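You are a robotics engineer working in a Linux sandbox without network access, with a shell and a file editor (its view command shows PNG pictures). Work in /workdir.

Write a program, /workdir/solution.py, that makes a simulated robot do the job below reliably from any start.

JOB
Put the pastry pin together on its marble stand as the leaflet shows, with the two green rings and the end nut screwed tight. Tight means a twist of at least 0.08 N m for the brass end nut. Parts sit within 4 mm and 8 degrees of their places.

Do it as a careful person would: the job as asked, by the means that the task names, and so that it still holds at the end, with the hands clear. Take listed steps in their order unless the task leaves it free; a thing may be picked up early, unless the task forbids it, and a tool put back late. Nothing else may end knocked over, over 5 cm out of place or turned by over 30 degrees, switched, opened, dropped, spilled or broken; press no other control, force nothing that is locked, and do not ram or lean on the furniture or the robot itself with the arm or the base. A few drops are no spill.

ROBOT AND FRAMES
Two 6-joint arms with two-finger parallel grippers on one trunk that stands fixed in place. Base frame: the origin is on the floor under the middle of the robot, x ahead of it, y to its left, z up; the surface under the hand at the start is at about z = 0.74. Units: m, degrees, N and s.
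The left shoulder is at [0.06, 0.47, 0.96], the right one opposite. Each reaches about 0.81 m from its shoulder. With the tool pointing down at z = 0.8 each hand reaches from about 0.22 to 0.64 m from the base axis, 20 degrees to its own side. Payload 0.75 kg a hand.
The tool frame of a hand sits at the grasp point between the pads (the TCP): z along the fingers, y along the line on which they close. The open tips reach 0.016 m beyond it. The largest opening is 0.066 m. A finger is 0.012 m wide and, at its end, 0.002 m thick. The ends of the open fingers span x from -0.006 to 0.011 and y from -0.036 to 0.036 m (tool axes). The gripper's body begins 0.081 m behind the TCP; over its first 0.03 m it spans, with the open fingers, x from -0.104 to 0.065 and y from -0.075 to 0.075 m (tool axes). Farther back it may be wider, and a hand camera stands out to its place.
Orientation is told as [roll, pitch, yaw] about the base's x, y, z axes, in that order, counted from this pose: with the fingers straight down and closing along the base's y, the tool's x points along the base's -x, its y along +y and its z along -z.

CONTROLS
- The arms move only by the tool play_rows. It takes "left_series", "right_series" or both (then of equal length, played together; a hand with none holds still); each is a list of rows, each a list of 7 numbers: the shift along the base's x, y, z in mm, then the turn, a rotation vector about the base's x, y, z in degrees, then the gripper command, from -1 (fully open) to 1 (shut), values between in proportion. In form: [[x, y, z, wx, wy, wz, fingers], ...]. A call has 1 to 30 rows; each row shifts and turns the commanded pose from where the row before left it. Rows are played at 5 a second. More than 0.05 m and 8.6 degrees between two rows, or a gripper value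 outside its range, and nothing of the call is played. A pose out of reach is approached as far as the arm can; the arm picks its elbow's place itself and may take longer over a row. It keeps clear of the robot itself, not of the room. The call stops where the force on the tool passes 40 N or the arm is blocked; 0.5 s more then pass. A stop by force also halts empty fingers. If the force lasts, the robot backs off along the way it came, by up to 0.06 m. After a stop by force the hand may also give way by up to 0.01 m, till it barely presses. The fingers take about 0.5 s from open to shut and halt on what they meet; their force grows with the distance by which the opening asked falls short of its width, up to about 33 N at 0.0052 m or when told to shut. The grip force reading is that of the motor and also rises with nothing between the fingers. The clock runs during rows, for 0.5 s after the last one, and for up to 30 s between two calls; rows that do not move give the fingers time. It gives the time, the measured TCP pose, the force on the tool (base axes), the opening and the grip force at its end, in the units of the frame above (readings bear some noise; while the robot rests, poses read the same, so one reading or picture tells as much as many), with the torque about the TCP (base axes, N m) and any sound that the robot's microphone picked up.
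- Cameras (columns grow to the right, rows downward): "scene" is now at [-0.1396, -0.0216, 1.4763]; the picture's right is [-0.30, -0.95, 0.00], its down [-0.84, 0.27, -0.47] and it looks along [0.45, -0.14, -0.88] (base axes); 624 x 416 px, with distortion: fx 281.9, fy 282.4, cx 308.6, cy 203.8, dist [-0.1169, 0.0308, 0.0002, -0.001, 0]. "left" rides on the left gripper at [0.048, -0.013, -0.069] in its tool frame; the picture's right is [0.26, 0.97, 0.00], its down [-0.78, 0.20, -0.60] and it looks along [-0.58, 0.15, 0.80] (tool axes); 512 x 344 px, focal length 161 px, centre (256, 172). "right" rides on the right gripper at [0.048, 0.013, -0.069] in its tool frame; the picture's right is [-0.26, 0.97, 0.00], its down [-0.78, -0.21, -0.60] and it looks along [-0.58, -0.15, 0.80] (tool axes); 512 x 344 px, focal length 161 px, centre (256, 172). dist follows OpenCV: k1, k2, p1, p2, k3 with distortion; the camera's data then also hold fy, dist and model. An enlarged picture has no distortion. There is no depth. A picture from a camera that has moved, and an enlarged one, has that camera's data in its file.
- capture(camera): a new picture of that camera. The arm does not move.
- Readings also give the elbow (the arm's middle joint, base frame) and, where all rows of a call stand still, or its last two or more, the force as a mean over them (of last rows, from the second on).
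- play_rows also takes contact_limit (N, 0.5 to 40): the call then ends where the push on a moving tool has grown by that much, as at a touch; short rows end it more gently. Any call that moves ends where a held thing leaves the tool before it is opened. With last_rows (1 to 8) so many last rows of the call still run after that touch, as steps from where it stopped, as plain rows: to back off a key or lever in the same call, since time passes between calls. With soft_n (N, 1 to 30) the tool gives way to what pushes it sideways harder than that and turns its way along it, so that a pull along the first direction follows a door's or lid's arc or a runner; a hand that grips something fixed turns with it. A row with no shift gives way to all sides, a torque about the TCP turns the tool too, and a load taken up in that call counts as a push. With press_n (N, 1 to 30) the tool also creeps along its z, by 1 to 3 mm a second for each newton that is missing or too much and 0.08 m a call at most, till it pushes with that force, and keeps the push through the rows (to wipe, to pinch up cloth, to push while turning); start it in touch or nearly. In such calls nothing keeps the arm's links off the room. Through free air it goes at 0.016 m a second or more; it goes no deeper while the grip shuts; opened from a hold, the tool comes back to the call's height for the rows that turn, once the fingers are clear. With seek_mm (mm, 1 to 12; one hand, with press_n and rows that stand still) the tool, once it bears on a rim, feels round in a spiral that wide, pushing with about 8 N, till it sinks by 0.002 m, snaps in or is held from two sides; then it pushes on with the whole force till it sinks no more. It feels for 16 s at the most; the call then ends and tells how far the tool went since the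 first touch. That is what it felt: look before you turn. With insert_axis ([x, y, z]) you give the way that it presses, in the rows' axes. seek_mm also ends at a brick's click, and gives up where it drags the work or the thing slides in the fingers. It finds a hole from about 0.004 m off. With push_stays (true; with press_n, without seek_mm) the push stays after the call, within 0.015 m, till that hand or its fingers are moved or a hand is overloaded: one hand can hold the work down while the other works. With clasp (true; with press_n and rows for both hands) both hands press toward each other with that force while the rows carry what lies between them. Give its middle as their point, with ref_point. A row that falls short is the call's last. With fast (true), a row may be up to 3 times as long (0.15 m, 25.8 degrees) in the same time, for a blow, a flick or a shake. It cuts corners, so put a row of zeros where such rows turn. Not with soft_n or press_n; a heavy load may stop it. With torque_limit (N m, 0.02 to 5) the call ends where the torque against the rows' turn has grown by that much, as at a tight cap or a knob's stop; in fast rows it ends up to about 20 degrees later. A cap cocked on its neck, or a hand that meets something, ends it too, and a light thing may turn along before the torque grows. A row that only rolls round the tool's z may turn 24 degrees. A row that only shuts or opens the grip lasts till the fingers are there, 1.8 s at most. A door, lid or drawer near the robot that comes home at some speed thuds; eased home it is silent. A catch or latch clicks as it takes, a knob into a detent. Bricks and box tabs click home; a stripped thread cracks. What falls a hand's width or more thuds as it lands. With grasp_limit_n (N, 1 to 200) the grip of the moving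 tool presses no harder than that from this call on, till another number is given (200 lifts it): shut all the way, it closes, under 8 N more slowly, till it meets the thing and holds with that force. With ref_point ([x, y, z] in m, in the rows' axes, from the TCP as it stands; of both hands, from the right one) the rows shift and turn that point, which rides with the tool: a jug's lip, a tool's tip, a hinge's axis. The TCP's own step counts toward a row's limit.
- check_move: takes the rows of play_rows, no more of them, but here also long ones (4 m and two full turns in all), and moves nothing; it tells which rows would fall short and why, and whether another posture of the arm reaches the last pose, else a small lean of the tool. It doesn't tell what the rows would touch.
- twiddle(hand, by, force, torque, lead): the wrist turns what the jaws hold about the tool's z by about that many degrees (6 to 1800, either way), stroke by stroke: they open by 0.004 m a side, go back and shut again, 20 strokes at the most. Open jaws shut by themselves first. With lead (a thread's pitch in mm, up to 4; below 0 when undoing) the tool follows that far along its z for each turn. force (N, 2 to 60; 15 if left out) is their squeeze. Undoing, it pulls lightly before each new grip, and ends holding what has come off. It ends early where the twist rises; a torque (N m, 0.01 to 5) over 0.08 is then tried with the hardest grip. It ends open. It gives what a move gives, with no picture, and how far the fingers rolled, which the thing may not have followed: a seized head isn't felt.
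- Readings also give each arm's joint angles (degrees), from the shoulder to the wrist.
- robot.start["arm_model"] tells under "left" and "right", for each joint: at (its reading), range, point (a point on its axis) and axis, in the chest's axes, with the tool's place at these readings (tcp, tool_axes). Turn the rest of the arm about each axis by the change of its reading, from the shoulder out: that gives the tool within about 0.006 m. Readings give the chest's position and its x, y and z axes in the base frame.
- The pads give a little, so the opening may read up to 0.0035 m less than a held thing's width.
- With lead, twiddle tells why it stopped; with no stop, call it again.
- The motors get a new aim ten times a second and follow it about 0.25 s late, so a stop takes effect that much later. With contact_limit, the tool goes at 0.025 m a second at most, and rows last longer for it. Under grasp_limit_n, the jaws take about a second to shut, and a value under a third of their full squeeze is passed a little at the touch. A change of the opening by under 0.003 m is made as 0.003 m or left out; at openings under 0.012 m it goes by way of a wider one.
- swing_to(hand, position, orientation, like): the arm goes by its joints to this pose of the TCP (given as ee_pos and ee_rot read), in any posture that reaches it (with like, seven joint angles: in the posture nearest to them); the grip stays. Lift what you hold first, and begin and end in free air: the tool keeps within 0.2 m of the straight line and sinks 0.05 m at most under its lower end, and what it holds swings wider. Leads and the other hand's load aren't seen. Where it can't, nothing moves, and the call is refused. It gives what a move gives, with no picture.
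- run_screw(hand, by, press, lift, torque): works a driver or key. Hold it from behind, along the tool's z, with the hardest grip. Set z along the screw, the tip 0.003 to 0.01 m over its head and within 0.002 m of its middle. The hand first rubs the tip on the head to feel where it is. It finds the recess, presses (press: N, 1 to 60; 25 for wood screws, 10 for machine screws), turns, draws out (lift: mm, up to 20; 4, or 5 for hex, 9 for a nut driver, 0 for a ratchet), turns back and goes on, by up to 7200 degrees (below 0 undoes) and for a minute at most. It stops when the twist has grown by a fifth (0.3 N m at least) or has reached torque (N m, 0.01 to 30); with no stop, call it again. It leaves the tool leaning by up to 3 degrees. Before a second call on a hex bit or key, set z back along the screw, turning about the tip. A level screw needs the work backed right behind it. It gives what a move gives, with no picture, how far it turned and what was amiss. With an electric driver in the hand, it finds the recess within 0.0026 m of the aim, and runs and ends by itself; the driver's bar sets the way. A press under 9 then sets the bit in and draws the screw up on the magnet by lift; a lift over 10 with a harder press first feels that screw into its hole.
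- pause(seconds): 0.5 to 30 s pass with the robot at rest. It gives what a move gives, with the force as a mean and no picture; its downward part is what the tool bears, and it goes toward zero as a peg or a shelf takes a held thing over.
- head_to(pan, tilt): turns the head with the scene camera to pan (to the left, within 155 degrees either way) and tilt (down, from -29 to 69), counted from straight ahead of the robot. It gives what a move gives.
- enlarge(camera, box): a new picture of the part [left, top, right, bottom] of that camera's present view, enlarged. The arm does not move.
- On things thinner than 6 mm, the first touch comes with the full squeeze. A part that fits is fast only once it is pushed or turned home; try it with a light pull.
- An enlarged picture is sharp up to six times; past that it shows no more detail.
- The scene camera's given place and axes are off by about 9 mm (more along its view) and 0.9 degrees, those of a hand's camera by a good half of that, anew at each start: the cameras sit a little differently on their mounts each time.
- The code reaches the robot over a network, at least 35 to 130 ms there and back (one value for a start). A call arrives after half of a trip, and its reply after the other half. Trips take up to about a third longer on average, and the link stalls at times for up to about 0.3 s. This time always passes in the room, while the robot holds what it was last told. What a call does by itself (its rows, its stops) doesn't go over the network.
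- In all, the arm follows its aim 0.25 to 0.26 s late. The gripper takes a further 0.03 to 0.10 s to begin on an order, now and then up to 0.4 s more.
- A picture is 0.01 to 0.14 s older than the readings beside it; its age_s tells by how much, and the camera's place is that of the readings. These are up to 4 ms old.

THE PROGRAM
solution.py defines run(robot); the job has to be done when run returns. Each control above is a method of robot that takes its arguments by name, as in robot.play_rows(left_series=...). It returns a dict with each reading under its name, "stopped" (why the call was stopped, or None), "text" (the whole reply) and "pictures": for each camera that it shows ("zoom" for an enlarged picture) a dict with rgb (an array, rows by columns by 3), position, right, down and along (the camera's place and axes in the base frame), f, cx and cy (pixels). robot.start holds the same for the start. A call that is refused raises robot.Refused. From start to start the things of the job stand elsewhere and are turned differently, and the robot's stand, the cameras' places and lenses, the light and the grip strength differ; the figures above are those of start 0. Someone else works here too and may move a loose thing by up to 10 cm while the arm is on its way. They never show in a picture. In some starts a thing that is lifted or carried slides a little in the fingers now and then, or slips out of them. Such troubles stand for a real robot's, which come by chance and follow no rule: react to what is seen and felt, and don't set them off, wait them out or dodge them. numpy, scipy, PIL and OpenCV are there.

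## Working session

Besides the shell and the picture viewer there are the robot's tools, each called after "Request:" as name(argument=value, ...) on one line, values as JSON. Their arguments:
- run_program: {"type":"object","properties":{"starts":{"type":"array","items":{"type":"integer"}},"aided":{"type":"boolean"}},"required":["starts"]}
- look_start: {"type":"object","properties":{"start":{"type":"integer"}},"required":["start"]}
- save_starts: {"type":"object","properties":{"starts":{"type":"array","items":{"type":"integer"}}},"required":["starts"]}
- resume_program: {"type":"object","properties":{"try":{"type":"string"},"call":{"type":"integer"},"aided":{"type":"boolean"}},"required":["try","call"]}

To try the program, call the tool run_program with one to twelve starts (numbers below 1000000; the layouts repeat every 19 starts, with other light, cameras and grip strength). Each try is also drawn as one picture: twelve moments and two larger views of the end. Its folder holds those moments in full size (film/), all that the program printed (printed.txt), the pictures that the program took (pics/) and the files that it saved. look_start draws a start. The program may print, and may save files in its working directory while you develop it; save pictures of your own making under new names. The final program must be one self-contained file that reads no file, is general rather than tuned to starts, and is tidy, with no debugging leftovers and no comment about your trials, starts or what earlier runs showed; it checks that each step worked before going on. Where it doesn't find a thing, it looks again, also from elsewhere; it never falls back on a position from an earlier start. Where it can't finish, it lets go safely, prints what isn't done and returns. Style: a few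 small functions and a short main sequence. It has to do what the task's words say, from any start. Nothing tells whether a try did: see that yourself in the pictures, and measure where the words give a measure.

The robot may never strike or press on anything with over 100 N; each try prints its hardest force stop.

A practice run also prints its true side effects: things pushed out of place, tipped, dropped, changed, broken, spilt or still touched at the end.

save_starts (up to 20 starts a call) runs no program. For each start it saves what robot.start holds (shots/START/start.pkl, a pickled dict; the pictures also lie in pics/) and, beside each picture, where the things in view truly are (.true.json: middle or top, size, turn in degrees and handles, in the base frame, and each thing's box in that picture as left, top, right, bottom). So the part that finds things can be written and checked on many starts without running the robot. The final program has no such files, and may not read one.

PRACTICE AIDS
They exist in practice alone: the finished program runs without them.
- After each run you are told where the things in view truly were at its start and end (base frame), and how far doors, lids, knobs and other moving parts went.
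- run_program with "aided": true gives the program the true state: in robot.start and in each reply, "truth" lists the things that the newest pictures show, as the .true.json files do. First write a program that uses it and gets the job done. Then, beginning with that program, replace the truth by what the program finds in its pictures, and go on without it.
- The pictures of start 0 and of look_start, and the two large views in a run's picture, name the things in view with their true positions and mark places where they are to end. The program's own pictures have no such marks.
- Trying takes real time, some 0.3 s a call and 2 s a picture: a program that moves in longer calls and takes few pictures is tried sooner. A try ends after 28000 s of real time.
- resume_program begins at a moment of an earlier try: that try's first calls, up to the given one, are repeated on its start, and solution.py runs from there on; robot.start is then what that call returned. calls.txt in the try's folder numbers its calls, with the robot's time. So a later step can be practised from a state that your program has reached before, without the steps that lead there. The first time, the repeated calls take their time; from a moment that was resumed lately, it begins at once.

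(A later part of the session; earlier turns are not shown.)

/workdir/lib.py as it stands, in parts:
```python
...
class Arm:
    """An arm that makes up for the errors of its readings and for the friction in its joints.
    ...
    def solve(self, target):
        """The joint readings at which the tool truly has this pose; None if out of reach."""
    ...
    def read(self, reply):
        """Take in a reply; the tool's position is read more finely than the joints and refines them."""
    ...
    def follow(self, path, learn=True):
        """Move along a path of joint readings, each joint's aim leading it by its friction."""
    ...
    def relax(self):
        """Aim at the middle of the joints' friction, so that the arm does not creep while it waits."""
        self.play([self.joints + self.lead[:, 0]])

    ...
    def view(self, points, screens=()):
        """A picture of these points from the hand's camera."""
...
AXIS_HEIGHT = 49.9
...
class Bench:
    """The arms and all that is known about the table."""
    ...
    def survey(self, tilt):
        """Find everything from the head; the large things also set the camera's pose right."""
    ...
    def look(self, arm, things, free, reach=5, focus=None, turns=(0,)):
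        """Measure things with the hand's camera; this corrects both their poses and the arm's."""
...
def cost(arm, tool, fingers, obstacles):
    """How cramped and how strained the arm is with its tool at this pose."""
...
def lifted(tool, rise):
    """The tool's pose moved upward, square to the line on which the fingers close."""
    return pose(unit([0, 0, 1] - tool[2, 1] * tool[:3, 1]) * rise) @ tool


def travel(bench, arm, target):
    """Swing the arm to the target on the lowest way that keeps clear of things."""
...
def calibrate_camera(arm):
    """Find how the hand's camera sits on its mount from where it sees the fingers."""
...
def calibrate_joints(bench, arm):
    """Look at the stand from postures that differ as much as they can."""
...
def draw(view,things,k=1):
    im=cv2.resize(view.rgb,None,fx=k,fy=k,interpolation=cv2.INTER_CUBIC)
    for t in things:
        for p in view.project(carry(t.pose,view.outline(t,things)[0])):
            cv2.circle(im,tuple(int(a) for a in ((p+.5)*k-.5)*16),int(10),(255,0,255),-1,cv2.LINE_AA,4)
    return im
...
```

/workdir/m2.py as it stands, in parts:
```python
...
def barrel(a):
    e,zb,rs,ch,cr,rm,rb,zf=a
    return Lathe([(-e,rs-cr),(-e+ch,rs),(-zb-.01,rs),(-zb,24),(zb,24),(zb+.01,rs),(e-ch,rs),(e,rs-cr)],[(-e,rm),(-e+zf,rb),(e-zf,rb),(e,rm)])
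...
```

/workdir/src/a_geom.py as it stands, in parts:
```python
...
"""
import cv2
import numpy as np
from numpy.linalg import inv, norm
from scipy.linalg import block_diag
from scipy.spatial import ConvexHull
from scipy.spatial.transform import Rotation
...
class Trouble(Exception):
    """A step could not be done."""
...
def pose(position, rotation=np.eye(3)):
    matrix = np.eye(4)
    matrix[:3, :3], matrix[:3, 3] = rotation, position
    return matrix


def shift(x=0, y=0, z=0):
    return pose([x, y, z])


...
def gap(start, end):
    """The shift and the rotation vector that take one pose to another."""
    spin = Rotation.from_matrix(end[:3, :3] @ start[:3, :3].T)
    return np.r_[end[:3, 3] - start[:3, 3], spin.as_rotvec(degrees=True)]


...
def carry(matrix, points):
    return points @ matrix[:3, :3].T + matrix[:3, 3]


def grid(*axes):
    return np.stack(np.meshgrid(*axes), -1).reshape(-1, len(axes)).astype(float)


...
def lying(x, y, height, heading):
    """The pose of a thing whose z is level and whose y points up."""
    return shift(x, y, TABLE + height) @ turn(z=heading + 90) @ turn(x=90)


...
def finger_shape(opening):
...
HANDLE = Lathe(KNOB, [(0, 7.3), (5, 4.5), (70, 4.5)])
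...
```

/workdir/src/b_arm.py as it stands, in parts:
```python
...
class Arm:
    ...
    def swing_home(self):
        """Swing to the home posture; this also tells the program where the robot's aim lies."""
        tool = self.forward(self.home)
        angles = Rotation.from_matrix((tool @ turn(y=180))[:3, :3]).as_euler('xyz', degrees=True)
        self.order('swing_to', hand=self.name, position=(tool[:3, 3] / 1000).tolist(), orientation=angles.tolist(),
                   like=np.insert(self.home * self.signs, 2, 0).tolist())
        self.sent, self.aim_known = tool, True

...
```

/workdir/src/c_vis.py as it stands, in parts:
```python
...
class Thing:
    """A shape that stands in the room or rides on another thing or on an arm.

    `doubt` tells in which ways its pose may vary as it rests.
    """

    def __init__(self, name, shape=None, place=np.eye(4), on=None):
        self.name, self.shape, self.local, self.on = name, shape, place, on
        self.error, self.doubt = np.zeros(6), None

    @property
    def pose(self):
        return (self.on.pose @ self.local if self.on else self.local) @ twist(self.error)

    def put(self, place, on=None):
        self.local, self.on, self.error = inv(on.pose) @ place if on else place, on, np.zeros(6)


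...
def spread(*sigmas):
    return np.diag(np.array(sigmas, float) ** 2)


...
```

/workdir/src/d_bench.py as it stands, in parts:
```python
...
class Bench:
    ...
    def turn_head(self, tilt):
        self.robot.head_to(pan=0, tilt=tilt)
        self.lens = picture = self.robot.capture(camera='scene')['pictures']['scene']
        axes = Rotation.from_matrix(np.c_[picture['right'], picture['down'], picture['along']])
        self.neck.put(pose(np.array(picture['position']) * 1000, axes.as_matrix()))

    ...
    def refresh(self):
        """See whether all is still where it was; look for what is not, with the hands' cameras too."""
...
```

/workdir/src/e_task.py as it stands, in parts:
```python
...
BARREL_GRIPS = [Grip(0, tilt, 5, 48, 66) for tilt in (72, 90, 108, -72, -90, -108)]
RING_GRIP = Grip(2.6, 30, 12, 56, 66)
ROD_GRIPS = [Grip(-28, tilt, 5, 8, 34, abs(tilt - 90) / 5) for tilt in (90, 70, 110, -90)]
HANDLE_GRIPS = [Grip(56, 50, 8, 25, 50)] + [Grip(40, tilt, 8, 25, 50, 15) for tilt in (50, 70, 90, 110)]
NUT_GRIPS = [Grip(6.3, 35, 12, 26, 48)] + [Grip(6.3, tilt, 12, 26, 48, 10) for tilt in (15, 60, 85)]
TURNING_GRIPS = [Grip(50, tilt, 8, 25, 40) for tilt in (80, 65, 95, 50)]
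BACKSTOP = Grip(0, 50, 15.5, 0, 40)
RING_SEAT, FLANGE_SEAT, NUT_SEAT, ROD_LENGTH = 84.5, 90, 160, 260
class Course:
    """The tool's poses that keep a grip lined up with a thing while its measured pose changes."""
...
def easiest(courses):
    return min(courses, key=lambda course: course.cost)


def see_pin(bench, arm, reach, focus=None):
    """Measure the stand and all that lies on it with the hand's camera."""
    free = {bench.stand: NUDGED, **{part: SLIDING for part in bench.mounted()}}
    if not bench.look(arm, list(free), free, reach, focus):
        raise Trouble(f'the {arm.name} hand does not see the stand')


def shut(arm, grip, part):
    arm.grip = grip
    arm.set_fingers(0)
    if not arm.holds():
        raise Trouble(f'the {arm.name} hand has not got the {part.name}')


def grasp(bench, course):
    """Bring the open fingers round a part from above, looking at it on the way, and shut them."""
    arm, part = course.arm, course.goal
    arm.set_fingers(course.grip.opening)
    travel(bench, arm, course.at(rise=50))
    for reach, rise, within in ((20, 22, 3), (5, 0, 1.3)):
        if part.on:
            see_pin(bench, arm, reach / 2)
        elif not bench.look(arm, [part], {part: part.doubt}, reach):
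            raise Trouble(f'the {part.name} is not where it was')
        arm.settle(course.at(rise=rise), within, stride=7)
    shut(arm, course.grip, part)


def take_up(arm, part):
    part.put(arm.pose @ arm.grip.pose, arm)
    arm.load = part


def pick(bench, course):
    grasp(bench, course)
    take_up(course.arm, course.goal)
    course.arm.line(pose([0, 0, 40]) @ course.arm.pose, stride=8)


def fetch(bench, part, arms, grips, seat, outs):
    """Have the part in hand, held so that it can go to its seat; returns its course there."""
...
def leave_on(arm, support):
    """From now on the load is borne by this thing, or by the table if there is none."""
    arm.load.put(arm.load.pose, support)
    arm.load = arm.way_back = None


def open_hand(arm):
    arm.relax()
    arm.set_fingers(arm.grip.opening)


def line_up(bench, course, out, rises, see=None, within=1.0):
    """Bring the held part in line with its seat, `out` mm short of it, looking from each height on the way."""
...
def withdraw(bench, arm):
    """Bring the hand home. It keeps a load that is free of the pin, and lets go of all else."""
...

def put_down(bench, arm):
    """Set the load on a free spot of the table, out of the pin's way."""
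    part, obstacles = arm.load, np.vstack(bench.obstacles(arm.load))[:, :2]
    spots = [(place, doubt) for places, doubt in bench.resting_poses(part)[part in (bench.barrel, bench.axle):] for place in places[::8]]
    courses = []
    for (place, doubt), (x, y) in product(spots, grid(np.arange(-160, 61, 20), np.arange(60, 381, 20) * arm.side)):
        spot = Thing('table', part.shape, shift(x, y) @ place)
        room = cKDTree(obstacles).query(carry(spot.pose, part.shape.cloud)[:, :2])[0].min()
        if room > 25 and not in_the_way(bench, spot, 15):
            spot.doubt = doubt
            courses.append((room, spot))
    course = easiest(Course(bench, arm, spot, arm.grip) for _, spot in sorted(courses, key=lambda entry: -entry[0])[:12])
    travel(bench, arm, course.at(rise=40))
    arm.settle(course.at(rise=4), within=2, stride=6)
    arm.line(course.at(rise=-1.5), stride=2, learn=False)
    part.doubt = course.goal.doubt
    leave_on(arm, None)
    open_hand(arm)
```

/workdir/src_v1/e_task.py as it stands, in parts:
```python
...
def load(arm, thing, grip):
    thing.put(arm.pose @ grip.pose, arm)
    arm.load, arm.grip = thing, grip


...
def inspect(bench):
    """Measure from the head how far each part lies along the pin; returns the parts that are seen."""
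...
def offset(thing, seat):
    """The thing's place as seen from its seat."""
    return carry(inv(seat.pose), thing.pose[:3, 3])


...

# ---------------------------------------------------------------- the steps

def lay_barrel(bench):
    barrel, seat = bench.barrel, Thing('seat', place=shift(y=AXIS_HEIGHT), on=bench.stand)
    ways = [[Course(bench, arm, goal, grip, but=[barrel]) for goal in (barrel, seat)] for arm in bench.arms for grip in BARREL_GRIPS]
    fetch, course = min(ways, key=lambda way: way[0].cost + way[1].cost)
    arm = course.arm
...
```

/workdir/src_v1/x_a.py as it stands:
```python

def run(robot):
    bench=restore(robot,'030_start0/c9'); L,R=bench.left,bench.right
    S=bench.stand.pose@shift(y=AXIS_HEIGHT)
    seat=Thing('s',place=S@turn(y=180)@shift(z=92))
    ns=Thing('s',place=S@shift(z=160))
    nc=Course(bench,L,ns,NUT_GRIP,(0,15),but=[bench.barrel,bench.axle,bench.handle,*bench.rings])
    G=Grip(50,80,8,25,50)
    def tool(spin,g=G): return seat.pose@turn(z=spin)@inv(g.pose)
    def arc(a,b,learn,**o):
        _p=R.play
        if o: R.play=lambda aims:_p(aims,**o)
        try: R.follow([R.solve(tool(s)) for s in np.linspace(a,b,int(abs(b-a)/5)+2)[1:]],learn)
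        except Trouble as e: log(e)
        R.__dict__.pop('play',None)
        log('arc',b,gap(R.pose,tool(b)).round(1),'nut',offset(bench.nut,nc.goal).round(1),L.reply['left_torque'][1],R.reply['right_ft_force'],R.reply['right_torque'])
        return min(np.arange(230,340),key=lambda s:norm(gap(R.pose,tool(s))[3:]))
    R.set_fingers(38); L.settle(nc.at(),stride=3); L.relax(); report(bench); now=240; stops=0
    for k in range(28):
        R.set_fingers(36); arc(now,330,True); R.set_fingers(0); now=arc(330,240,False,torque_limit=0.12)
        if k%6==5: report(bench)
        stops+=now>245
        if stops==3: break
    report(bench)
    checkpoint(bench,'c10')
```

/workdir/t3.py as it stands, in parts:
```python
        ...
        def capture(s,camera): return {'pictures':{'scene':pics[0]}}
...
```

```bash
cd /workdir && python3 - <<'E'
p='src/e_task.py'; s=open(p).read()
s=s[:s.index("def put_down(bench, arm):")]
s=s.replace('''    grasp(bench, course)
    take_up(course.arm, course.goal)
''','''    grasp(bench, course)
    course.goal.rested = course.goal.pose
    take_up(course.arm, course.goal)
''')
s+='''def in_the_way(bench, part, margin=0):
    """Whether a part on the table is under the pin, or where the hands have to work at its ends."""
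    across, _, along = offset(part, bench.cradle)
    return abs(along) < 340 and abs(across) < margin + (95 if part.shape is HANDLE else 65)


def put_down(bench, arm):
    """Set a long load back where it was taken from, and a small one on a free spot out of the way."""
    part = arm.load
    spots = [Thing('table', part.shape, part.rested)]
    if part not in (bench.barrel, bench.axle):
        taken = cKDTree(np.vstack(bench.obstacles(part))[:, :2])
        places = grid(np.arange(280, 620, 15), np.arange(0, 400, 15) * arm.side, [part.rested[2, 3]])
        spots = [Thing('table', part.shape, pose(place, part.rested[:3, :3])) for place in places]
        spots = [spot for spot in spots if not in_the_way(bench, spot, 15)]
        spots.sort(key=lambda spot: -taken.query(carry(spot.pose, part.shape.cloud)[:, :2])[0].min().clip(0, 45)
                   + norm(spot.pose[:3, 3] - part.rested[:3, 3]) / 20)
    course = easiest(Course(bench, arm, spot, arm.grip) for spot in spots[:8])
    travel(bench, arm, course.at(rise=40))
    arm.settle(course.at(rise=5), within=2, stride=6)
    arm.line(course.at(rise=-1.5), stride=2, learn=False)
    leave_on(arm, None)
    open_hand(arm)


def hand_over(bench, giver, taker):
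    """Pass the ring from one hand to the other, whose fingers take it crosswise from behind."""
    ring, fingers, obstacles, ways = giver.load, finger_shape(66), bench.obstacles(giver.load), []
    for x, y, spin, quarter in grid([330, 380, 430], [-60, 0, 60], np.arange(0, 360, 15), [-90, 90]):
        place = lying(x, y, 140, 90 * giver.side) @ turn(z=spin)
        tools = [place @ inv(RING_GRIP.pose), place @ turn(z=quarter) @ turn(y=180) @ inv(RING_GRIP.pose)]
        ways.append((sum(cost(arm, tool, fingers, obstacles) for arm, tool in zip((giver, taker), tools)), tools[0], quarter))
    _, tool, quarter = min(ways, key=lambda way: way[0])
    travel(bench, giver, tool)
    giver.relax()
    taker.set_fingers(66)

    def behind(out):
        return ring.pose @ turn(z=quarter) @ turn(y=180) @ shift(z=out) @ inv(RING_GRIP.pose)

    travel(bench, taker, behind(60))
    taker.way_back = taker.pose
    for out, reach in ((18, 14), (0, 4)):
        if not bench.look(taker, [ring], {ring: spread(3, 3, 3, 1, 2, 0)}, reach):
            raise Trouble('the ring is not seen in the other hand')
        taker.settle(behind(out), within=1.3 + out / 10, stride=6)
    shut(taker, RING_GRIP, ring)
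    take_up(taker, ring)
    giver.load = taker.way_back = None
    giver.way_back = shift(y=45 * giver.side) @ giver.pose
    withdraw(bench, giver)


# ---------------------------------------------------------------- the steps

def move_aside(bench, part, grips):
    if not bench.left.load:
        pick(bench, easiest(Course(bench, bench.left, part, grip) for grip in grips))
    put_down(bench, bench.left)


def lay_barrel(bench):
    course = fetch(bench, bench.barrel, bench.arms, BARREL_GRIPS, bench.cradle, (0,))
    arm = course.arm
    travel(bench, arm, course.at(rise=45))
    for rise, reach in ((12, 12), (3, 4)):
        see_pin(bench, arm, reach)
        arm.settle(course.at(rise=rise), within=1.3, stride=6)
    arm.line(course.at(rise=-1), learn=False)
    leave_on(arm, bench.stand)
    bench.barrel.put(bench.cradle.pose, bench.stand)


def centre_barrel(bench):
    """Slide the barrel, with all that is on it, to the middle of the stand."""
    excess = bench.cradle.pose[:3, 2] * offset(bench.barrel, bench.cradle)[2]
    course = easiest(Course(bench, arm, bench.barrel, grip) for arm in bench.arms for grip in BARREL_GRIPS)
    grasp(bench, course)
    course.arm.settle(pose(-excess) @ course.arm.pose, within=1.2, stride=2, learn=False)
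    bench.barrel.put(bench.cradle.pose, bench.stand)


def fit_ring(bench, arm):
    other = bench.left if arm is bench.right else bench.right
    if not arm.load and not other.load:
        courses = [Course(bench, hand, ring, RING_GRIP) for hand in bench.arms for ring in bench.rings if not ring.on]
        pick(bench, min(courses, key=lambda course: course.cost + 15 * (course.arm is other)))
    if other.load:
        hand_over(bench, other, arm)
    course = Course(bench, arm, bench.seat(arm.side, RING_SEAT), RING_GRIP, (0, 20))
    line_up(bench, course, 14, (45, 0))
    arm.line(course.at(-1), stride=3, learn=False)
    check_seated(bench, arm.load, course.goal, 4.5)
    leave_on(arm, bench.barrel)


def back_up_barrel(bench):
    """Set the left fingertips against the left ring, so that the barrel cannot give way."""
    arm = bench.left
    course = Course(bench, arm, bench.seat(1, FLANGE_SEAT + 3), BACKSTOP, (0, 20))
    arm.set_fingers(BACKSTOP.opening)
    line_up(bench, course, 12, (45,), within=2)
    arm.settle(course.at(), within=1.3, stride=4)
    arm.relax()


def insert_axle(bench, seat):
    """Feed the axle in, held where it balances, until the fingers are near the barrel."""
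    arm, axle = bench.right, bench.axle
    course = fetch(bench, axle, [arm], ROD_GRIPS, seat, (ROD_LENGTH + 5, 46))

    def see():
        if axle not in bench.inspect():
            raise Trouble('the axle is not seen in the hand')

    line_up(bench, course, ROD_LENGTH + 8, (45, 0, 0), see, 1.5)
    arm.line(course.at(ROD_LENGTH - 20), stride=3, learn=False)
    check_seated(bench, axle, seat, ROD_LENGTH - 12)
    arm.line(course.at(46), stride=6, learn=False)
    check_seated(bench, axle, seat, 70)
    leave_on(arm, bench.barrel)
    axle.put(seat.pose @ shift(z=offset(axle, seat)[2]), bench.barrel)
    open_hand(arm)
    arm.line(lifted(arm.pose, 50))


def take_hold(bench, arm, part, grips):
    """Grip a part that is on the pin, and hold it still."""
    grasp(bench, easiest(Course(bench, arm, part, grip) for grip in grips))
    arm.relax()


def push_home(bench, arm, part, seat):
    """Push a part that the hand grips along the pin against its seat."""
    for beyond in (2, 4):
        arm.line(pose(-seat.pose[:3, 2] * (offset(part, seat)[2] + beyond)) @ arm.pose, stride=4, learn=False)
        part.put(seat.pose, bench.barrel)
        arm.relax()
        if part in bench.inspect() and offset(part, seat)[2] < 2:
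            return
    raise Trouble(f'the {part.name} does not go home')


def fit_axle(bench):
    seat = bench.seat(-1, FLANGE_SEAT)
    back_up_barrel(bench)
    if bench.axle not in bench.mounted():
        insert_axle(bench, seat)
    take_hold(bench, bench.right, bench.axle, HANDLE_GRIPS)
    push_home(bench, bench.right, bench.axle, seat)


def fit_handle(bench):
    arm, handle, seat = bench.left, bench.handle, bench.seat(1, FLANGE_SEAT)
    take_hold(bench, bench.right, bench.axle, HANDLE_GRIPS)
    if handle in bench.mounted():
        take_hold(bench, arm, handle, HANDLE_GRIPS)
    else:
        course = fetch(bench, handle, [arm], HANDLE_GRIPS, seat, (0, 88))
        line_up(bench, course, 87, (115,), within=1.3)
        arm.line(course.at(62), stride=2, learn=False)
        check_seated(bench, handle, seat, 69)
        arm.line(course.at(15), stride=6, learn=False)
        leave_on(arm, bench.barrel)
    push_home(bench, arm, handle, seat)


class Crank:
    """Turns the axle by its handle with the right hand, stroke by stroke."""

    def __init__(self, bench):
        self.bench, self.arm = bench, bench.right
        obstacles, fingers, self.stroke = bench.obstacles(bench.nut, *bench.mounted()), finger_shape(40), []
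        for grip in TURNING_GRIPS:
            run = []
            for spin in range(200, 341, 5):
                held = turn(z=spin) @ inv(grip.pose)
                run = run + [held] if cost(self.arm, self.tool(held), fingers, obstacles) < 12 else []
                if len(run) > len(self.stroke):
                    self.stroke = run
        if len(self.stroke) < 5:
            raise Trouble('the right hand has no room to turn the axle')
        self.angle, self.arm.grip = 5 * (len(self.stroke) - 1), TURNING_GRIPS[0]
        open_hand(self.arm)
        self.arm.line(self.tool(self.stroke[len(self.stroke) // 2]))
        self.swing(self.stroke[len(self.stroke) // 2:])

    def tool(self, held, out=0):
        return self.bench.cradle.pose @ turn(y=180) @ shift(z=FLANGE_SEAT + out) @ held

    def swing(self, helds, out=0, learn=True):
        path = [self.arm.solve(self.tool(held, out)) for held in helds]
        if any(q is None for q in path):
            raise Trouble('the right hand cannot follow the turn')
        self.arm.follow(path, learn)

    def turn(self, push=0):
        """One stroke and the way back; returns the twist that the left hand feels in the nut."""
        shut(self.arm, self.arm.grip, self.bench.axle)
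        self.swing(self.stroke[-2::-1], -push, learn=False)
        loaded = self.felt()
        self.arm.set_fingers(self.arm.grip.opening)
        self.swing(self.stroke[1:])
        return loaded - self.felt()

    def felt(self):
        arm, nut = self.bench.left, self.bench.cradle.pose @ shift(z=NUT_SEAT)
        torque = arm.reply['left_torque'] + np.cross((arm.pose - nut)[:3, 3] / 1000, arm.reply['left_mean force'])
        return torque @ nut[:3, 2]


def start_nut(bench, crank):
    """Set the nut on the rod's tip, turn the thread in, and try it with a light pull."""
    arm, nut = bench.left, bench.nut
    shut(crank.arm, crank.arm.grip, bench.axle)
    crank.arm.relax()
    course = fetch(bench, nut, [arm], NUT_GRIPS, bench.seat(1, NUT_SEAT), (0, 20))
    line_up(bench, course, 14, (50, 25), within=0.8)
    if nut not in bench.inspect():
        raise Trouble('the nut is not seen in the hand')
    arm.line(course.at(6.5), stride=1.5, learn=False)
    arm.relax()
    for _ in range(500 // crank.angle):
        crank.turn(push=1.5)
    arm.line(course.at(17), stride=2, learn=False)
    bench.axle.put(bench.axle.pose, bench.barrel)
    if not {nut, bench.axle} <= set(bench.inspect()) or -offset(nut, bench.axle)[2] > ROD_LENGTH + 1:
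        raise Trouble('the thread has not taken')
    leave_on(arm, bench.barrel)


def fit_nut(bench):
    arm, nut, seat = bench.left, bench.nut, bench.seat(1, NUT_SEAT)
    take_hold(bench, bench.right, bench.axle, HANDLE_GRIPS)
    crank = Crank(bench)
    if nut in bench.mounted():
        take_hold(bench, arm, nut, NUT_GRIPS)
    else:
        start_nut(bench, crank)
    centred = gap(nut.pose, bench.cradle.pose @ shift(z=NUT_SEAT))[:3]
    target, twists = pose(centred) @ arm.pose, [0]
    for part, distance in ((bench.barrel, 0), (nut, NUT_SEAT)):
        part.put(bench.cradle.pose @ shift(z=distance), part.on)
    for _ in range(3600 // crank.angle):
        for _ in range(2):
            if norm(gap(arm.pose, target)[:3]) > 1.8:
                arm.line(target, stride=2, learn=False)
                arm.relax()
        twists.append(crank.turn())
        if min(twists[-2:]) > ENOUGH_TWIST:
            check_seated(bench, nut, seat, 2.5)
            bench.twist = min(twists[-2:])
            return
    raise Trouble('the nut does not get tight')


def next_step(bench):
    """What is to be done next, in the leaflet's order; None when the pin is finished."""
    mounted = bench.mounted()

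    def seated(parts, side, distance, within):
        return any(part in mounted and norm(offset(part, bench.seat(side, distance))) < within for part in parts)

    for part, grips, before in ((bench.handle, HANDLE_GRIPS, bench.axle), (bench.nut, NUT_GRIPS, bench.handle)):
        if before not in mounted and part not in mounted and (part.on or in_the_way(bench, part)):
            return f'move the {part.name} aside', partial(move_aside, part=part, grips=grips)
    if bench.barrel not in mounted:
        return 'lay the barrel on the stand', lay_barrel
    if abs(offset(bench.barrel, bench.cradle)[2]) > (2.2 if bench.twist else 9):
        return 'centre the barrel', centre_barrel
    for arm in bench.arms:
        if not seated(bench.rings, arm.side, RING_SEAT, 8):
            return f'fit the {arm.name} ring', partial(fit_ring, arm=arm)
    if bench.nut not in mounted and not seated([bench.axle], -1, FLANGE_SEAT, 3):
        return 'fit the axle', fit_axle
    if bench.nut not in mounted and not seated([bench.handle], 1, FLANGE_SEAT, 3):
        return 'fit the loose handle', fit_handle
    return None if bench.twist else ('screw the nut tight', fit_nut)


def get_ready(bench):
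    """Find the things and set cameras and arms right, as far as that is still to be done."""
    if not bench.things:
        for arm in bench.arms:
            arm.swing_home()
            calibrate_camera(arm)
        bench.survey()
    for arm in bench.arms:
        if not arm.calibrated:
            bench.refresh()
            calibrate_joints(bench, arm)
            withdraw(bench, arm)


def hands_home(bench):
    for arm in sorted(bench.arms, key=lambda arm: arm.load is not None):
        withdraw(bench, arm)


def run(robot):
    bench, task, setbacks = Bench(robot), 'find the parts', 0
    bench.turn_head(HEAD_TILTS[0])
    for _ in range(MOST_STEPS):
        try:
            get_ready(bench)
            hands_home(bench)
            bench.refresh()
            if not (step := next_step(bench)):
                return print(f'The pin is together; the nut took a twist of {bench.twist:.2f} N m.')
            task, action = step
            action(bench)
        except (Trouble, robot.Refused) as trouble:
            print(f'While trying to {task}: {trouble}.')
            setbacks += 1
            if setbacks == MOST_SETBACKS:
                break
            bench.turn_head(HEAD_TILTS[setbacks % len(HEAD_TILTS)])
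    let_go(bench)
    print(f'Not done: {task}, and the steps after it.')
'''
s=s.replace('''def run(robot):''','''def let_go(bench):
    """Set down what is held and take the hands away."""
    for arm in bench.arms:
        with suppress(Trouble, bench.robot.Refused):
            withdraw(bench, arm)
            if arm.load:
                put_down(bench, arm)
                withdraw(bench, arm)


def run(robot):''')
s=s.replace('''# ---------------------------------------------------------------- the steps
''','''# ---------------------------------------------------------------- the steps

ENOUGH_TWIST = 0.14
HEAD_TILTS, MOST_STEPS, MOST_SETBACKS = (46, 50, 43), 30, 9

''')
open(p,'w').write(s)
p='src/a_geom.py'; s=open(p).read()
s=s.replace('''import cv2
''','''from contextlib import suppress
from functools import partial

import cv2
''').replace("import ConvexHull","import ConvexHull, cKDTree")
open(p,'w').write(s)
p='src/c_vis.py'; s=open(p).read()
s=s.replace("`doubt` tells in which ways its pose may vary as it rests.","`doubt` tells in which ways its pose may vary as it rests, `rested` where it was picked up.")
s=s.replace("self.error, self.doubt = np.zeros(6), None","self.error, self.doubt, self.rested = np.zeros(6), None, None")
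open(p,'w').write(s)
E
cat > src/dbg.py <<'E'

import pickle,time as _time,traceback,sys,io
_fit=fit; _n=[0]; QUIET=[False]; LOG=open('log.txt','w'); CALLS=[0]; RAW=open('raw.txt','w'); T0=_time.time()
def log(*a): print(f'[{CALLS[0]}]',*a,file=LOG,flush=True)
def fit(view,things,free,guess=None,**k):
    before={o:o.pose for o in free}; on={o:o.on.pose for o in free if getattr(o,'on',None)}
    q,c=_fit(view,things,free,guess,**k)
    if not QUIET[0]:
        if getattr(view,'number',None) is None: _n[0]+=1; view.number=_n[0]; view.drawn=[]
        view.drawn+=[t for t in things if t not in view.drawn]
        cv2.imwrite(f'f{view.number:03d}.jpg',draw(view,view.drawn)[...,::-1])
        log(f'f{view.number:03d}',view.camera.name,round(float(q),2),*[f'{o.name[-6:]}{np.round(gap(inv(on[o])@before[o],inv(o.on.pose)@o.pose) if o in on else gap(before[o],o.pose),1)}' for o in free])
    return q,c
_search=Bench.search
def search(self,view,thing,*a,**k):
    QUIET[0]=True; r=_search(self,view,thing,*a,**k); QUIET[0]=False; log('search',view.camera.name,thing.name,r,thing.pose[:3,3],thing.pose[:3,2]); return r
Bench.search=search
_settle=Arm.settle
def settle(self,*a,**k):
    MISS.clear(); r=_settle(self,*a,**k); log('settle',self.name,*MISS); return r
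MISS=[]; _line=Arm.line
def line(self,target,*a,**k):
    _line(self,target,*a,**k); g=gap(self.pose,target); MISS.append(f'{g[:3].round(1)}{norm(g[3:]):.1f}')
Arm.line=line
Arm.settle=settle
_setf=Arm.set_fingers
def set_fingers(self,o,**k):
    _setf(self,o,**k)
    if not o: log('fingers',self.name,o,'->',round(self.opening,1),self.reply[self.name+'_grasp_force'])
Arm.set_fingers=set_fingers
_ti=Trouble.__init__
def _tinit(s,*a): log('TROUBLE',*a,'@',' < '.join(f.name for f in traceback.extract_stack()[-2:-8:-1])); Exception.__init__(s,*a)
Trouble.__init__=_tinit
_at=Course.at
def at(s,*a,**k):
    if not getattr(s,'told',0): s.told=1; log('COURSE',s.arm.name,s.goal.name,'cost',round(s.cost,1),'spin',s.spin,'pen',s.grip.penalty)
    return _at(s,*a,**k)
Course.at=at
_turn=Crank.turn
def cturn(s,*a,**k):
    r=_turn(s,*a,**k); log('twist',s.angle,round(r,2)); return r
Crank.turn=cturn
_cs=check_seated
def check_seated(bench,part,seat,within):
    try: _cs(bench,part,seat,within)
    finally: log('SEATED',part.name,offset(part,seat).round(1),within)
class Proxy:
    def __init__(s,r): s._r=r; s.start=r.start; s.Refused=r.Refused
    def __getattr__(s,n):
        def f(**k):
            try: r=getattr(s._r,n)(**k)
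            except s.Refused as e: log('REFUSED',n,e); raise
            CALLS[0]+=1
            print(CALLS[0],n,str({a:(len(b),b[:2]) if 'series' in a else b for a,b in k.items()}),'\n   ',r['text'].replace('\n',' | '),file=RAW,flush=True)
            if r.get('stopped'): log('STOPPED',r['stopped'])
            odd=[l for l in r['text'].split('\n') if any(w in l for w in('heard','sound','slid','slip','microph'))]
            if odd: log('SOUND',odd)
            if 'truth' in r and n=='enlarge' and k['camera']=='scene':
                for t in r['truth']: TRUTH[t['name']+str(t['centre'][1]>0 if 'orange' in t['name'] else '')]=t
                LAST[:]=r['truth']
            return r
        return f
TRUTH={}; LAST=[]
def truth(bench):
    r=bench.robot.capture(camera='scene')
    if 'truth' in r:
        st=[t for t in r['truth'] if 'stand' in t['name']]
        if not st: return log('TRUE no stand')
        y=st[0]['yaw']%180; S=lying(*np.array(st[0]['centre'][:2])*1000,AXIS_HEIGHT,y)
        log('TRUE',st[0]['centre'],y,*[f"| {n} {np.round(carry(inv(S),np.array(t['centre'])*1000))} t{t['tilt']}" for n in ('barrel','green','axle','loose','brass') for t in r['truth'] if n in t['name']])
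class _P(pickle.Pickler):
    def persistent_id(s,o):
        if isinstance(o,Proxy): return 'robot'
        if isinstance(o,type) and o.__name__ in('Bench','Arm','Thing','Lathe','Solid','Grip','Course'): return 'c'+o.__name__
        for k in('STAND','LEAFLET','BARREL','RING','HANDLE','AXLE','NUT'):
            if o is globals()[k]: return 'c'+k
def checkpoint(bench):
    with open(f'c{CALLS[0]}.pkl','wb') as f:
        pickle.dump((CALLS[0],bench.robot.start),f); _P(f).dump(bench)
def restore(robot,path):
    class U(pickle.Unpickler):
        def persistent_load(s,p): return robot if p=='robot' else globals()[p[1:]]
    with open('/workdir/runs/'+path+'.pkl','rb') as f:
        CALLS[0],robot.start=pickle.load(f); b=U(f).load()
    for a in b.arms: a.pair=b.arms
    return b
_next=next_step
def next_step(bench):
    step=_next(bench); S=bench.cradle.pose
    log('HEAD',*[f"| {t.name} {np.round(carry(inv(S),t.pose[:3,3]),1)}" for t in bench.mounted()]); truth(bench); checkpoint(bench)
    log('STEP',step and step[0],f'real {_time.time()-T0:.0f}s'); return step
_run=run; RESUME=None
def run(robot):
    global Bench
    robot=Proxy(robot)
    if RESUME:
        b=restore(robot,RESUME); Bench.__new__=lambda *a: b; Bench.__init__=lambda *a: None
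    _run(robot)
E
echo "" > src/x_0.py; ./mk.sh x_0.py; python3 -m pyflakes lib.py 2>&1 | head; python3 -c "import lib"
cat > lg.sh <<'E'
#!/bin/bash
# lg.sh RUN 'grep pattern' [firstPic nPics]
d=$(ls -d /workdir/runs/$1* | head -1)
sed 's/  */ /g; s/\[ /[/g; s/-0\. /0 /g; s/-0\.\]/0]/g; s/\. / /g; s/\.\]/]/g' $d/log.txt | grep -E "${2:-.}" | cut -c1-${W:-260}
tail -n 12 $d/printed.txt
[ -n "$3" ] && python3 /workdir/tile.py /workdir/v/b.png 4 $(ls $d/f[0-9]*.jpg | tail -n +$3 | head -n ${4:-8})
true
E
```

```text
python3.13: No module named pyflakes
```

Request:
run_program(starts=[2], aided=true)

```text
start 2: the program crashed; ended at 712 s after 353 calls; force stops 0; side effects: pin axle is still touched; pin nut is still touched; picture: runs/032_start2/film.png
truly, at the start (base frame, m): marble pin stand middle [0.457, -0.104, 0.762], turned -94.0 degrees; pin barrel middle [0.375, -0.084, 0.781], turned 179.0 degrees; green gauge ring middle [0.46, -0.235, 0.744], turned 11.0 degrees; green gauge ring middle [0.309, -0.351, 0.744], turned 93.0 degrees; handled axle middle [0.305, -0.132, 0.766], turned 84.0 degrees; loose pin handle middle [0.385, 0.137, 0.775], turned 126.0 degrees; brass end nut middle [0.467, 0.003, 0.749], turned -133.0 degrees; notched rest middle [0.343, -0.133, 0.754], turned -92.0 degrees; orange gauge ring middle [0.475, 0.115, 0.744], turned -90.0 degrees; orange gauge ring middle [0.475, -0.345, 0.744], turned -90.0 degrees; tamarind ball middle [0.39, 0.217, 0.755], turned -97.0 degrees; coconut tart middle [0.475, 0.217, 0.751], turned -90.0 degrees; pastry pin leaflet middle [0.623, -0.112, 0.873], turned -90.0 degrees; coconut tart middle [0.39, 0.293, 0.751], turned -97.0 degrees; pink coconut square middle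 [0.56, 0.217, 0.754], turned -83.0 degrees; coconut drop middle [0.475, 0.293, 0.754], turned -90.0 degrees
truly, at the end (base frame, m): marble pin stand middle [0.457, -0.105, 0.762], turned -93.0 degrees; pin barrel middle [0.458, -0.108, 0.791], turned -1.0 degrees; green gauge ring middle [0.452, -0.193, 0.789], turned 175.0 degrees; green gauge ring middle [0.465, -0.024, 0.792], turned -4.0 degrees; handled axle middle [0.458, -0.111, 0.79], turned -4.0 degrees; loose pin handle middle [0.469, 0.017, 0.792], turned -2.0 degrees; brass end nut middle [0.471, 0.07, 0.79], turned 174.0 degrees; orange gauge ring middle [0.475, 0.115, 0.744], turned -90.0 degrees; orange gauge ring middle [0.475, -0.345, 0.744], turned -90.0 degrees; coconut tart middle [0.475, 0.217, 0.751], turned -90.0 degrees; tamarind ball middle [0.39, 0.217, 0.755], turned -97.0 degrees; pink coconut square middle [0.56, 0.217, 0.754], turned -83.0 degrees; notched rest middle [0.343, -0.133, 0.754], turned -92.0 degrees; pastry pin leaflet middle [0.623, -0.112, 0.873], turned -90.0 degrees; coconut drop middle [0.475, 0.293, 0.754], turned -90.0 degrees; coconut tart middle [0.39, 0.293, 0.751], turned -97.0 degrees
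While trying to find the parts: the green ring is not found.
Traceback (most recent call last):
  File "solution.py", line 1449, in run
    _run(robot)
    ~~~~^^^^^^^
  File "solution.py", line 1330, in run
    action(bench)
    ~~~~~~^^^^^^^
  File "solution.py", line 1248, in fit_nut
    start_nut(bench, crank)
    ~~~~~~~~~^^^^^^^^^^^^^^
  File "solution.py", line 1233, in start_nut
    crank.turn(push=1.5)
    ~~~~~~~~~~^^^^^^^^^^
  File "solution.py", line 1392, in cturn
    r=_turn(s,*a,**k); log('twist',s.angle,round(r,2)); return r
  File "solution.py", line 1210, in turn
    loaded = self.felt()
  File "solution.py", line 1217, in felt
    torque = arm.reply['left_torque'] + np.cross((arm.pose - nut)[:3, 3] / 1000, arm.reply['left_mean force'])
                                                                                 ~~~~~~~~~^^^^^^^^^^^^^^^^^^^
KeyError: 'left_mean force'
```

```bash
cd /workdir && ./lg.sh 032 'STEP|TROUBLE|COURSE|SEATED|STOP|SOUND|REFUS|TRUE|search|settle' | head -120; grep -c . runs/032_start2/log.txt
```

```text
[10] search scene stand True [475.33 -89.59 739.13] [0.05 1 0 ]
[10] search scene barrel True [389.63 -69.64 781.09] [0.03 1 0 ]
[10] search scene axle True [317.09 -212.83 765.96] [-0.03 -1 0 ]
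[10] search scene leaflet True [542.64 -97.41 740.15] [-0.02 1 0 ]
[12] search scene loose handle True [397.13 150.18 739.99] [0 0 1]
[12] search scene end nut True [479.62 16.76 740 ] [0 0 1]
[12] search scene green ring True [474.78 -221.5 744.49] [0 0 1]
[12] search scene green ring False [0 0 0] [0 0 1]
[13] search left green ring False [0 0 0] [0 0 1]
[14] search right green ring True [455.23 -224.59 744.49] [0 0 1]
[29] search scene green ring False [455.23 -224.59 744.49] [0 0 1]
[30] search left green ring False [455.23 -224.59 744.49] [0 0 1]
[31] search right green ring True [452.46 -226.31 744.48] [0 0 1]
[47] search scene green ring False [452.46 -226.31 744.48] [0 0 1]
[48] search left green ring False [452.46 -226.31 744.48] [0 0 1]
[49] search right green ring False [452.46 -226.31 744.48] [0 0 1]
[49] TROUBLE the green ring is not found @ find < refresh < run < run < <module> < _run_code
[53] search scene green ring True [324.06 -337.96 744.48] [0 0 1]
[54] TRUE [0.457, -0.104, 0.762] 86.0 | barrel [83 -9 14] t90 | green [-12 -46 -130] t0 | green [130 -46 -257] t0 | axle [150 -24 -39] t90 | loose [89 -15 235] t0 | brass [-3 -41 107] t0
[54] STEP move the loose handle aside real 142s
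[55] COURSE left loose handle cost 1.5 spin 190 pen 0
[58] settle left [0.8 -0.4 2.6]0.4
[63] settle left [-1.1 0.9 0.1]0.1 [1.1 0 3 ]0.4 [1.4 -0.8 1.8]0.6 [0.1 -0.3 0.8]0.1
[65] COURSE left table cost 1.4 spin 280 pen 0
[69] settle left [0.6 -0.5 2.6]0.5 [0.6 1.1 -1.9]0.4 [0.5 -0.4 1.6]0.2
[78] TRUE [0.457, -0.104, 0.762] 86.0 | barrel [83 -9 14] t90 | green [-12 -46 -130] t0 | green [130 -46 -257] t0 | axle [150 -24 -39] t90 | loose [130 -15 230] t0 | brass [-3 -41 107] t0
[78] STEP move the end nut aside real 177s
[79] COURSE left end nut cost 4.8 spin 290 pen 0
[83] settle left [-1.2 -0.7 1.4]0.2
[86] settle left [-1.1 -0.9 -0.1]0.6 [-0.9 0.5 -0.1]0.4
[88] COURSE left table cost 1.1 spin 260 pen 0
[91] settle left [-0.5 -0.7 2.3]0.3 [0.1 0.2 -0.8]0.5
[100] TRUE [0.457, -0.104, 0.762] 86.0 | barrel [83 -9 14] t90 | green [-12 -46 -130] t0 | green [130 -46 -257] t0 | axle [150 -24 -39] t90 | loose [130 -15 230] t0 | brass [166 -41 306] t0
[100] STEP lay the barrel on the stand real 206s
[100] COURSE right stand cost 1.0 spin 70 pen 0
[101] COURSE right barrel cost 1.0 spin 80 pen 0
[104] settle right [-0.6 -0.2 0.8]0.4
[106] settle right [0.1 0 0.9]0.3
[112] settle right [1.1 -0.6 0.2]0.2 [0.7 -0.4 0.6]0.2
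[114] settle right [1.2 0 0.3]0.2
[124] TRUE [0.457, -0.104, 0.762] 86.0 | barrel [0 0 0] t90 | green [-12 -46 -130] t0 | green [130 -46 -257] t0 | axle [149 -24 -37] t90 | loose [130 -15 230] t0 | brass [166 -41 306] t0
[124] STEP fit the left ring real 237s
[125] COURSE right green ring cost 3.3 spin 140 pen 0
[128] settle right [1 -0.2 1.7]0.5
[137] settle right [-2 0 -0.6]0.4 [-2.1 0.3 -0.6]0.5 [-2.1 0.3 -0.6]0.6 [-2 0.3 -0.6]0.5 [-2 0.7 -0.2]0.5 [-1.9 0.7 -0.2]0.5 [-1.9 0.7 -0.3]0.4 [-1.9 0.6 -0.3]0.3
[147] settle left [1.1 -0.2 0.5]0.5
[149] settle left [-0.1 -0.3 1.2]0.3
[156] COURSE left pin cost 9.3 spin 270 pen 0
[159] settle left [0.5 0.4 0.2]0.2
[165] settle left [0.9 0.9 0.6]0.2 [2.4 -0.5 2.9]0.7 [0.3 -0.3 2.1]0.3 [-0.1 -0.2 1.6]0.3 [0.6 0 0.5]0.1
[167] SEATED green ring [-1.4 -0.2 3.9] 4.5
[177] TRUE [0.457, -0.104, 0.762] 86.0 | barrel [0 0 -4] t90 | green [-12 -46 -130] t0 | green [0 0 84] t90 | axle [149 -24 -37] t90 | loose [130 -15 230] t0 | brass [166 -41 306] t0
[177] STEP fit the right ring real 318s
[178] COURSE right green ring cost 3.4 spin 90 pen 0
[181] settle right [-1 0.6 0.5]0.2
[183] settle right [0.1 -0.4 -0.7]0.1
[185] COURSE right pin cost 8.5 spin 270 pen 0
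[189] settle right [-0.8 -0.4 0 ]0.3
[191] settle right [0.7 -0.1 0.5]0.4
[193] SEATED green ring [1.1 -0.7 0.1] 4.5
[203] TRUE [0.457, -0.104, 0.762] 86.0 | barrel [0 0 -4] t90 | green [-1 -1 -88] t90 | green [0 0 84] t90 | axle [149 -24 -37] t90 | loose [130 -15 230] t0 | brass [166 -41 306] t0
[203] STEP fit the axle real 355s
[204] COURSE left pin cost 1.4 spin 280 pen 0
[208] settle left [-0.5 -1.7 2.3]0.6 [-0.2 -0.6 1.4]0.2
[209] settle left [-1 -0.4 -0.1]0.1
[210] COURSE right pin cost 1.0 spin 270 pen 0.0
[211] COURSE right axle cost 1.5 spin 270 pen 0.0
[214] settle right [0.8 2.5 1.3]0.5
[218] settle right [1.9 -0.2 0.7]0.4 [0.4 -1.5 0 ]0.4 [0.6 0.6 -0.1]0.4
[226] settle right [-0.1 1.8 0.7]0.2 [-1.1 1.1 -0.8]0.1 [-1.2 0.6 -0.6]0.4 [0.4 0.7 -0.1]0.3
[228] settle right [0.5 0.2 0.1]0.4
[230] settle right [-0.7 -0.4 -0.2]0.3
[232] SEATED axle [0.4 0.5 240.7] 248
[235] SEATED axle [-0.4 -0.8 46.9] 70
[239] COURSE right axle cost 1.4 spin 250 pen 0
[242] settle right [-0.9 -1 -0.1]0.4
[244] settle right [-0.1 -0.5 -0.6]0.4
[262] TRUE [0.457, -0.104, 0.762] 86.0 | barrel [0 0 -4] t90 | green [-1 -1 -89] t90 | green [0 -1 80] t90 | axle [-1 -1 1] t90 | loose [130 -15 230] t0 | brass [166 -41 306] t0
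[262] STEP fit the loose handle real 495s
[263] COURSE right axle cost 1.4 spin 260 pen 0
[266] settle right [-1.1 -0.1 -0.2]0.2
[268] settle right [-0.8 0.4 -0.8]0.4
[270] COURSE left pin cost 1.5 spin 270 pen 0
[271] COURSE left loose handle cost 1.4 spin 0 pen 0
[274] settle left [-0.1 0.4 0.2]0.3
[276] settle left [-0.6 0.2 0.1]0.2
[282] settle left [-0.4 -0.7 -0.6]0.2
[284] SEATED loose handle [-1.1 -2.1 61.9] 69
[303] TRUE [0.457, -0.104, 0.762] 86.0 | barrel [0 0 -4] t90 | green [-1 -1 -88] t90 | green [0 -1 82] t90 | axle [-1 -1 1] t90 | loose [-1 -2 121] t90 | brass [166 -41 306] t0
[303] STEP screw the nut tight real 594s
[304] COURSE right axle cost 1.4 spin 260 pen 0
[307] settle right [-1.1 -0.3 -0.3]0.3
[309] settle right [0.2 -0.2 0 ]0.3
[317] COURSE left pin cost 2.0 spin 280 pen 0
[318] COURSE left end nut cost 1.3 spin 190 pen 0
[321] settle left [0 -0.8 1.1]0.5
[323] settle left [-0.9 -0.6 0.1]0.2
[328] settle left [1 0.9 -0.3]0.6
[332] settle left [0.9 -0.6 0.6]0.2 [0.5 -0.8 1.2]0.2 [-0.1 0.1 -0.3]0.3
    ~~~~~~~~~^^^^^^^^^^^^^^
  File "solution.py", line 1233, in start_nut
    crank.turn(push=1.5)
    ~~~~~~~~~~^^^^^^^^^^
  File "solution.py", line 1392, in cturn
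    r=_turn(s,*a,**k); log('twist',s.angle,round(r,2)); return r
  File "solution.py", line 1210, in turn
    loaded = self.felt()
  File "solution.py", line 1217, in felt
    torque = arm.reply['left_torque'] + np.cross((arm.pose - nut)[:3, 3] / 1000, arm.reply['left_mean force'])
                                                                                 ~~~~~~~~~^^^^^^^^^^^^^^^^^^^
KeyError: 'left_mean force'
318
```

View /workdir/runs/032_start2/film.png

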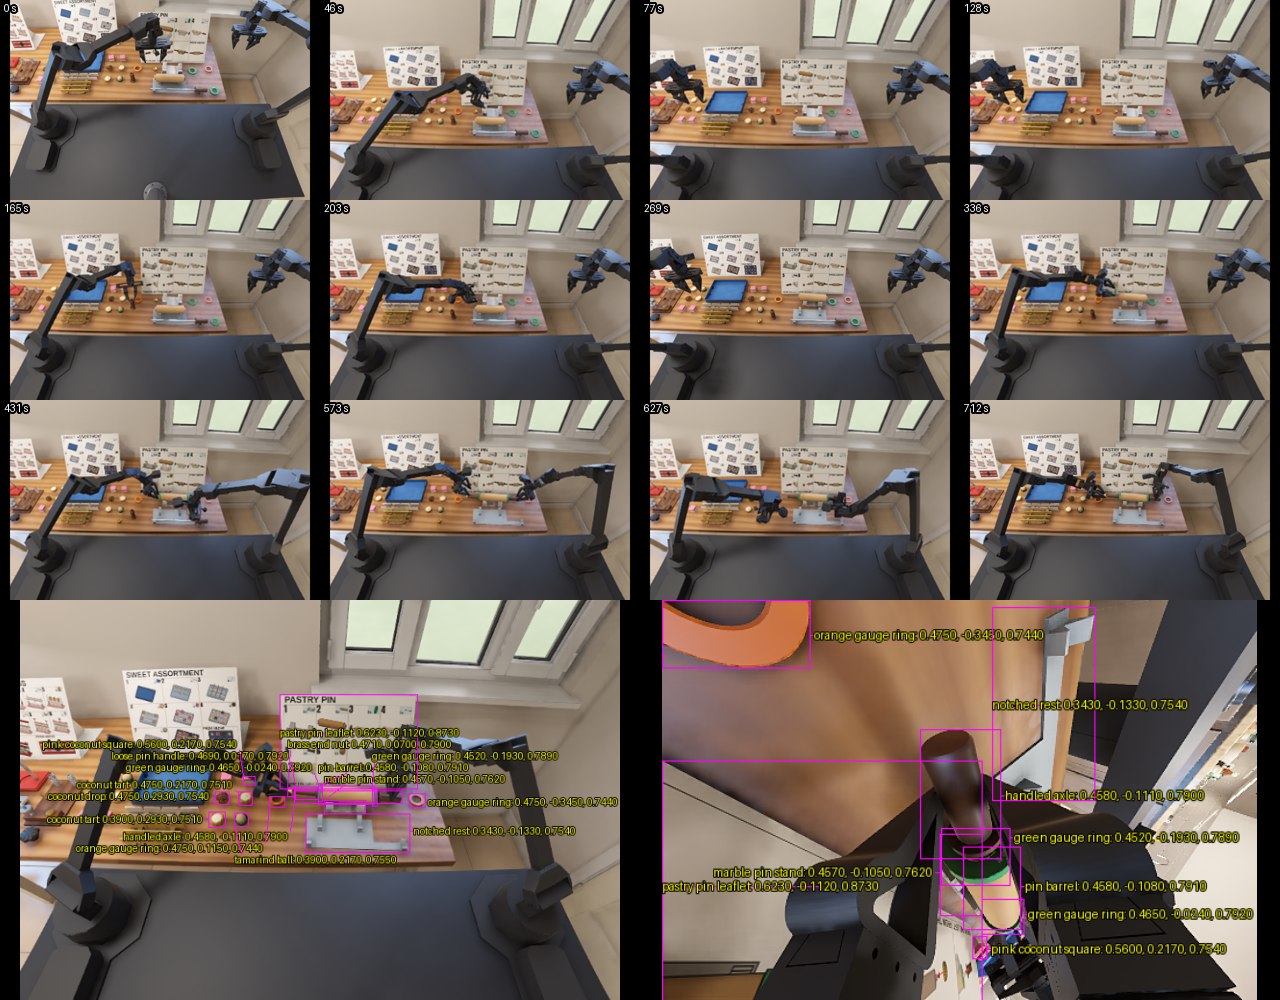

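```bash
cd /workdir && ./lg.sh 032 | sed -n '/^\[32[5-9]\|^\[3[3-5][0-9]/p' | head -40; cat t3.py; ls runs/032_start2/pics | head -20
```

```text
[327] f070 left 0.7 nd nut[0.8 0.2 -0.5 0 0 0 ]
[327] f070 left 0.77 nd nut[0.8 0.5 0.8 0 2 0 ]
[327] f070 left 0.83 left[0 0 -0.2 0.1 -0.1 0.1] stand[-0.2 0.1 0 0 0 -0.2] barrel[-0.2 -0.1 0.5 0.2 -0.2 0 ] axle[0 0 -0.1 0 0.1 0 ] handle[-0.5 -0.3 0.8 0.1 0 0 ] n ring[0 0 0 0 0 0] n ring[0.2 0.1 -0.2 0 0 0 ]
[328] settle left [1 0.9 -0.3]0.6
[329] f071 left 0.73 nd nut[-0.1 -0.1 -0.4 0 0.1 0 ]
[329] f071 left 0.8 left[0.1 0.1 0 0 0 0 ] stand[-0.2 -0.1 0 0 0 0 ] barrel[-0.1 -0.1 0.1 0.1 0 0 ] axle[0 0 0 0 0 0] handle[-0.1 -0.1 0.1 0 0 0 ] n ring[0 0 0 0 0 0] n ring[0 0 -0.1 0 0 0 ]
[332] settle left [0.9 -0.6 0.6]0.2 [0.5 -0.8 1.2]0.2 [-0.1 0.1 -0.3]0.3
[333] f072 scene 0.91 stand[-0.2 -0.3 0 0 0 0.2]
[333] f072 scene 0.79 barrel[0 0.2 -0.2 0 0 0 ]
[333] f072 scene 0.73 axle[0.2 -0.3 0.1 0 -0.1 0 ]
[333] f072 scene 0.86 handle[0 -0.1 -0.5 -0.2 0.1 0 ]
[333] f072 scene 0.98 n ring[0.4 -0.4 -0.6 -0.1 -0.1 0 ]
[333] f072 scene 0.85 n ring[-0.3 0.3 0.3 -0.1 0 0 ]
[333] f072 scene 0.7 nd nut[1.8 0 -1.2 -0.1 6.5 -0.1]
[336] fingers right 0 -> 24.0 32.9
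[339] twist 95 0.04
[340] fingers right 0 -> 24.0 32.7
[343] twist 95 0.01
[344] fingers right 0 -> 24.0 33.3
[347] twist 95 0.03
[348] fingers right 0 -> 24.0 32.3
[351] twist 95 -0.02
[352] fingers right 0 -> 23.8 33.3
from lib import *
import pickle,glob,time
ims=[]
for f in sorted(glob.glob('runs/013*/survey.pkl')):
    pics,truth,start=pickle.load(open(f,'rb'))
    class R:
        k=0
        def head_to(s,**k): pass
        def capture(s,camera): return {'pictures':{'scene':pics[0]}}
        def enlarge(s,**k): s.k+=1; return {'pictures':{'zoom':pics[2+s.k%2]}}
    R.start=start; b=Bench(R()); t0=time.time(); ok=b.survey(46)
    T={}
    for t in start['truth']: T.setdefault(t['name'],[]).append(np.array(t['centre'])*1000)
    off=b.stand.pose[:3,3]-T['marble pin stand'][0]
    print(f[9:16],ok,round(time.time()-t0),off[:2],*[min(norm((t.pose[:3,3]-off-c)[:2]) for c in T[n]).round(1) for t,n in((b.barrel,'pin barrel'),(b.handle,'loose pin handle'),(b.nut,'brass end nut'),(b.rings[0],'green gauge ring'),(b.rings[1],'green gauge ring'),(b.leaflet,'pastry pin leaflet'))],b.barrel.pose[2,3].round(1),b.axle.pose[2,3].round(1),b.axle.pose[2,2].round(3),len(b.clutter))
    v=b.table_view(); im=draw(v,b.things)
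    for p in v.project(b.clutter[:len(b.clutter)//2]-[0,0,12]): cv2.circle(im,tuple(p.astype(int)),1,(0,255,255),-1)
    ims.append(im)
sheet('v/a.png',[ims[0],ims[4]],1)
000_left.json
000_left.png
000_right.json
000_right.png
000_scene.json
000_scene.png
002_scene.json
002_scene.png
005_left.json
005_left.png
009_right.json
009_right.png
010_zoom.json
010_zoom.png
011_zoom.json
011_zoom.png
012_zoom.json
012_zoom.png
014_zoom.json
014_zoom.png
```

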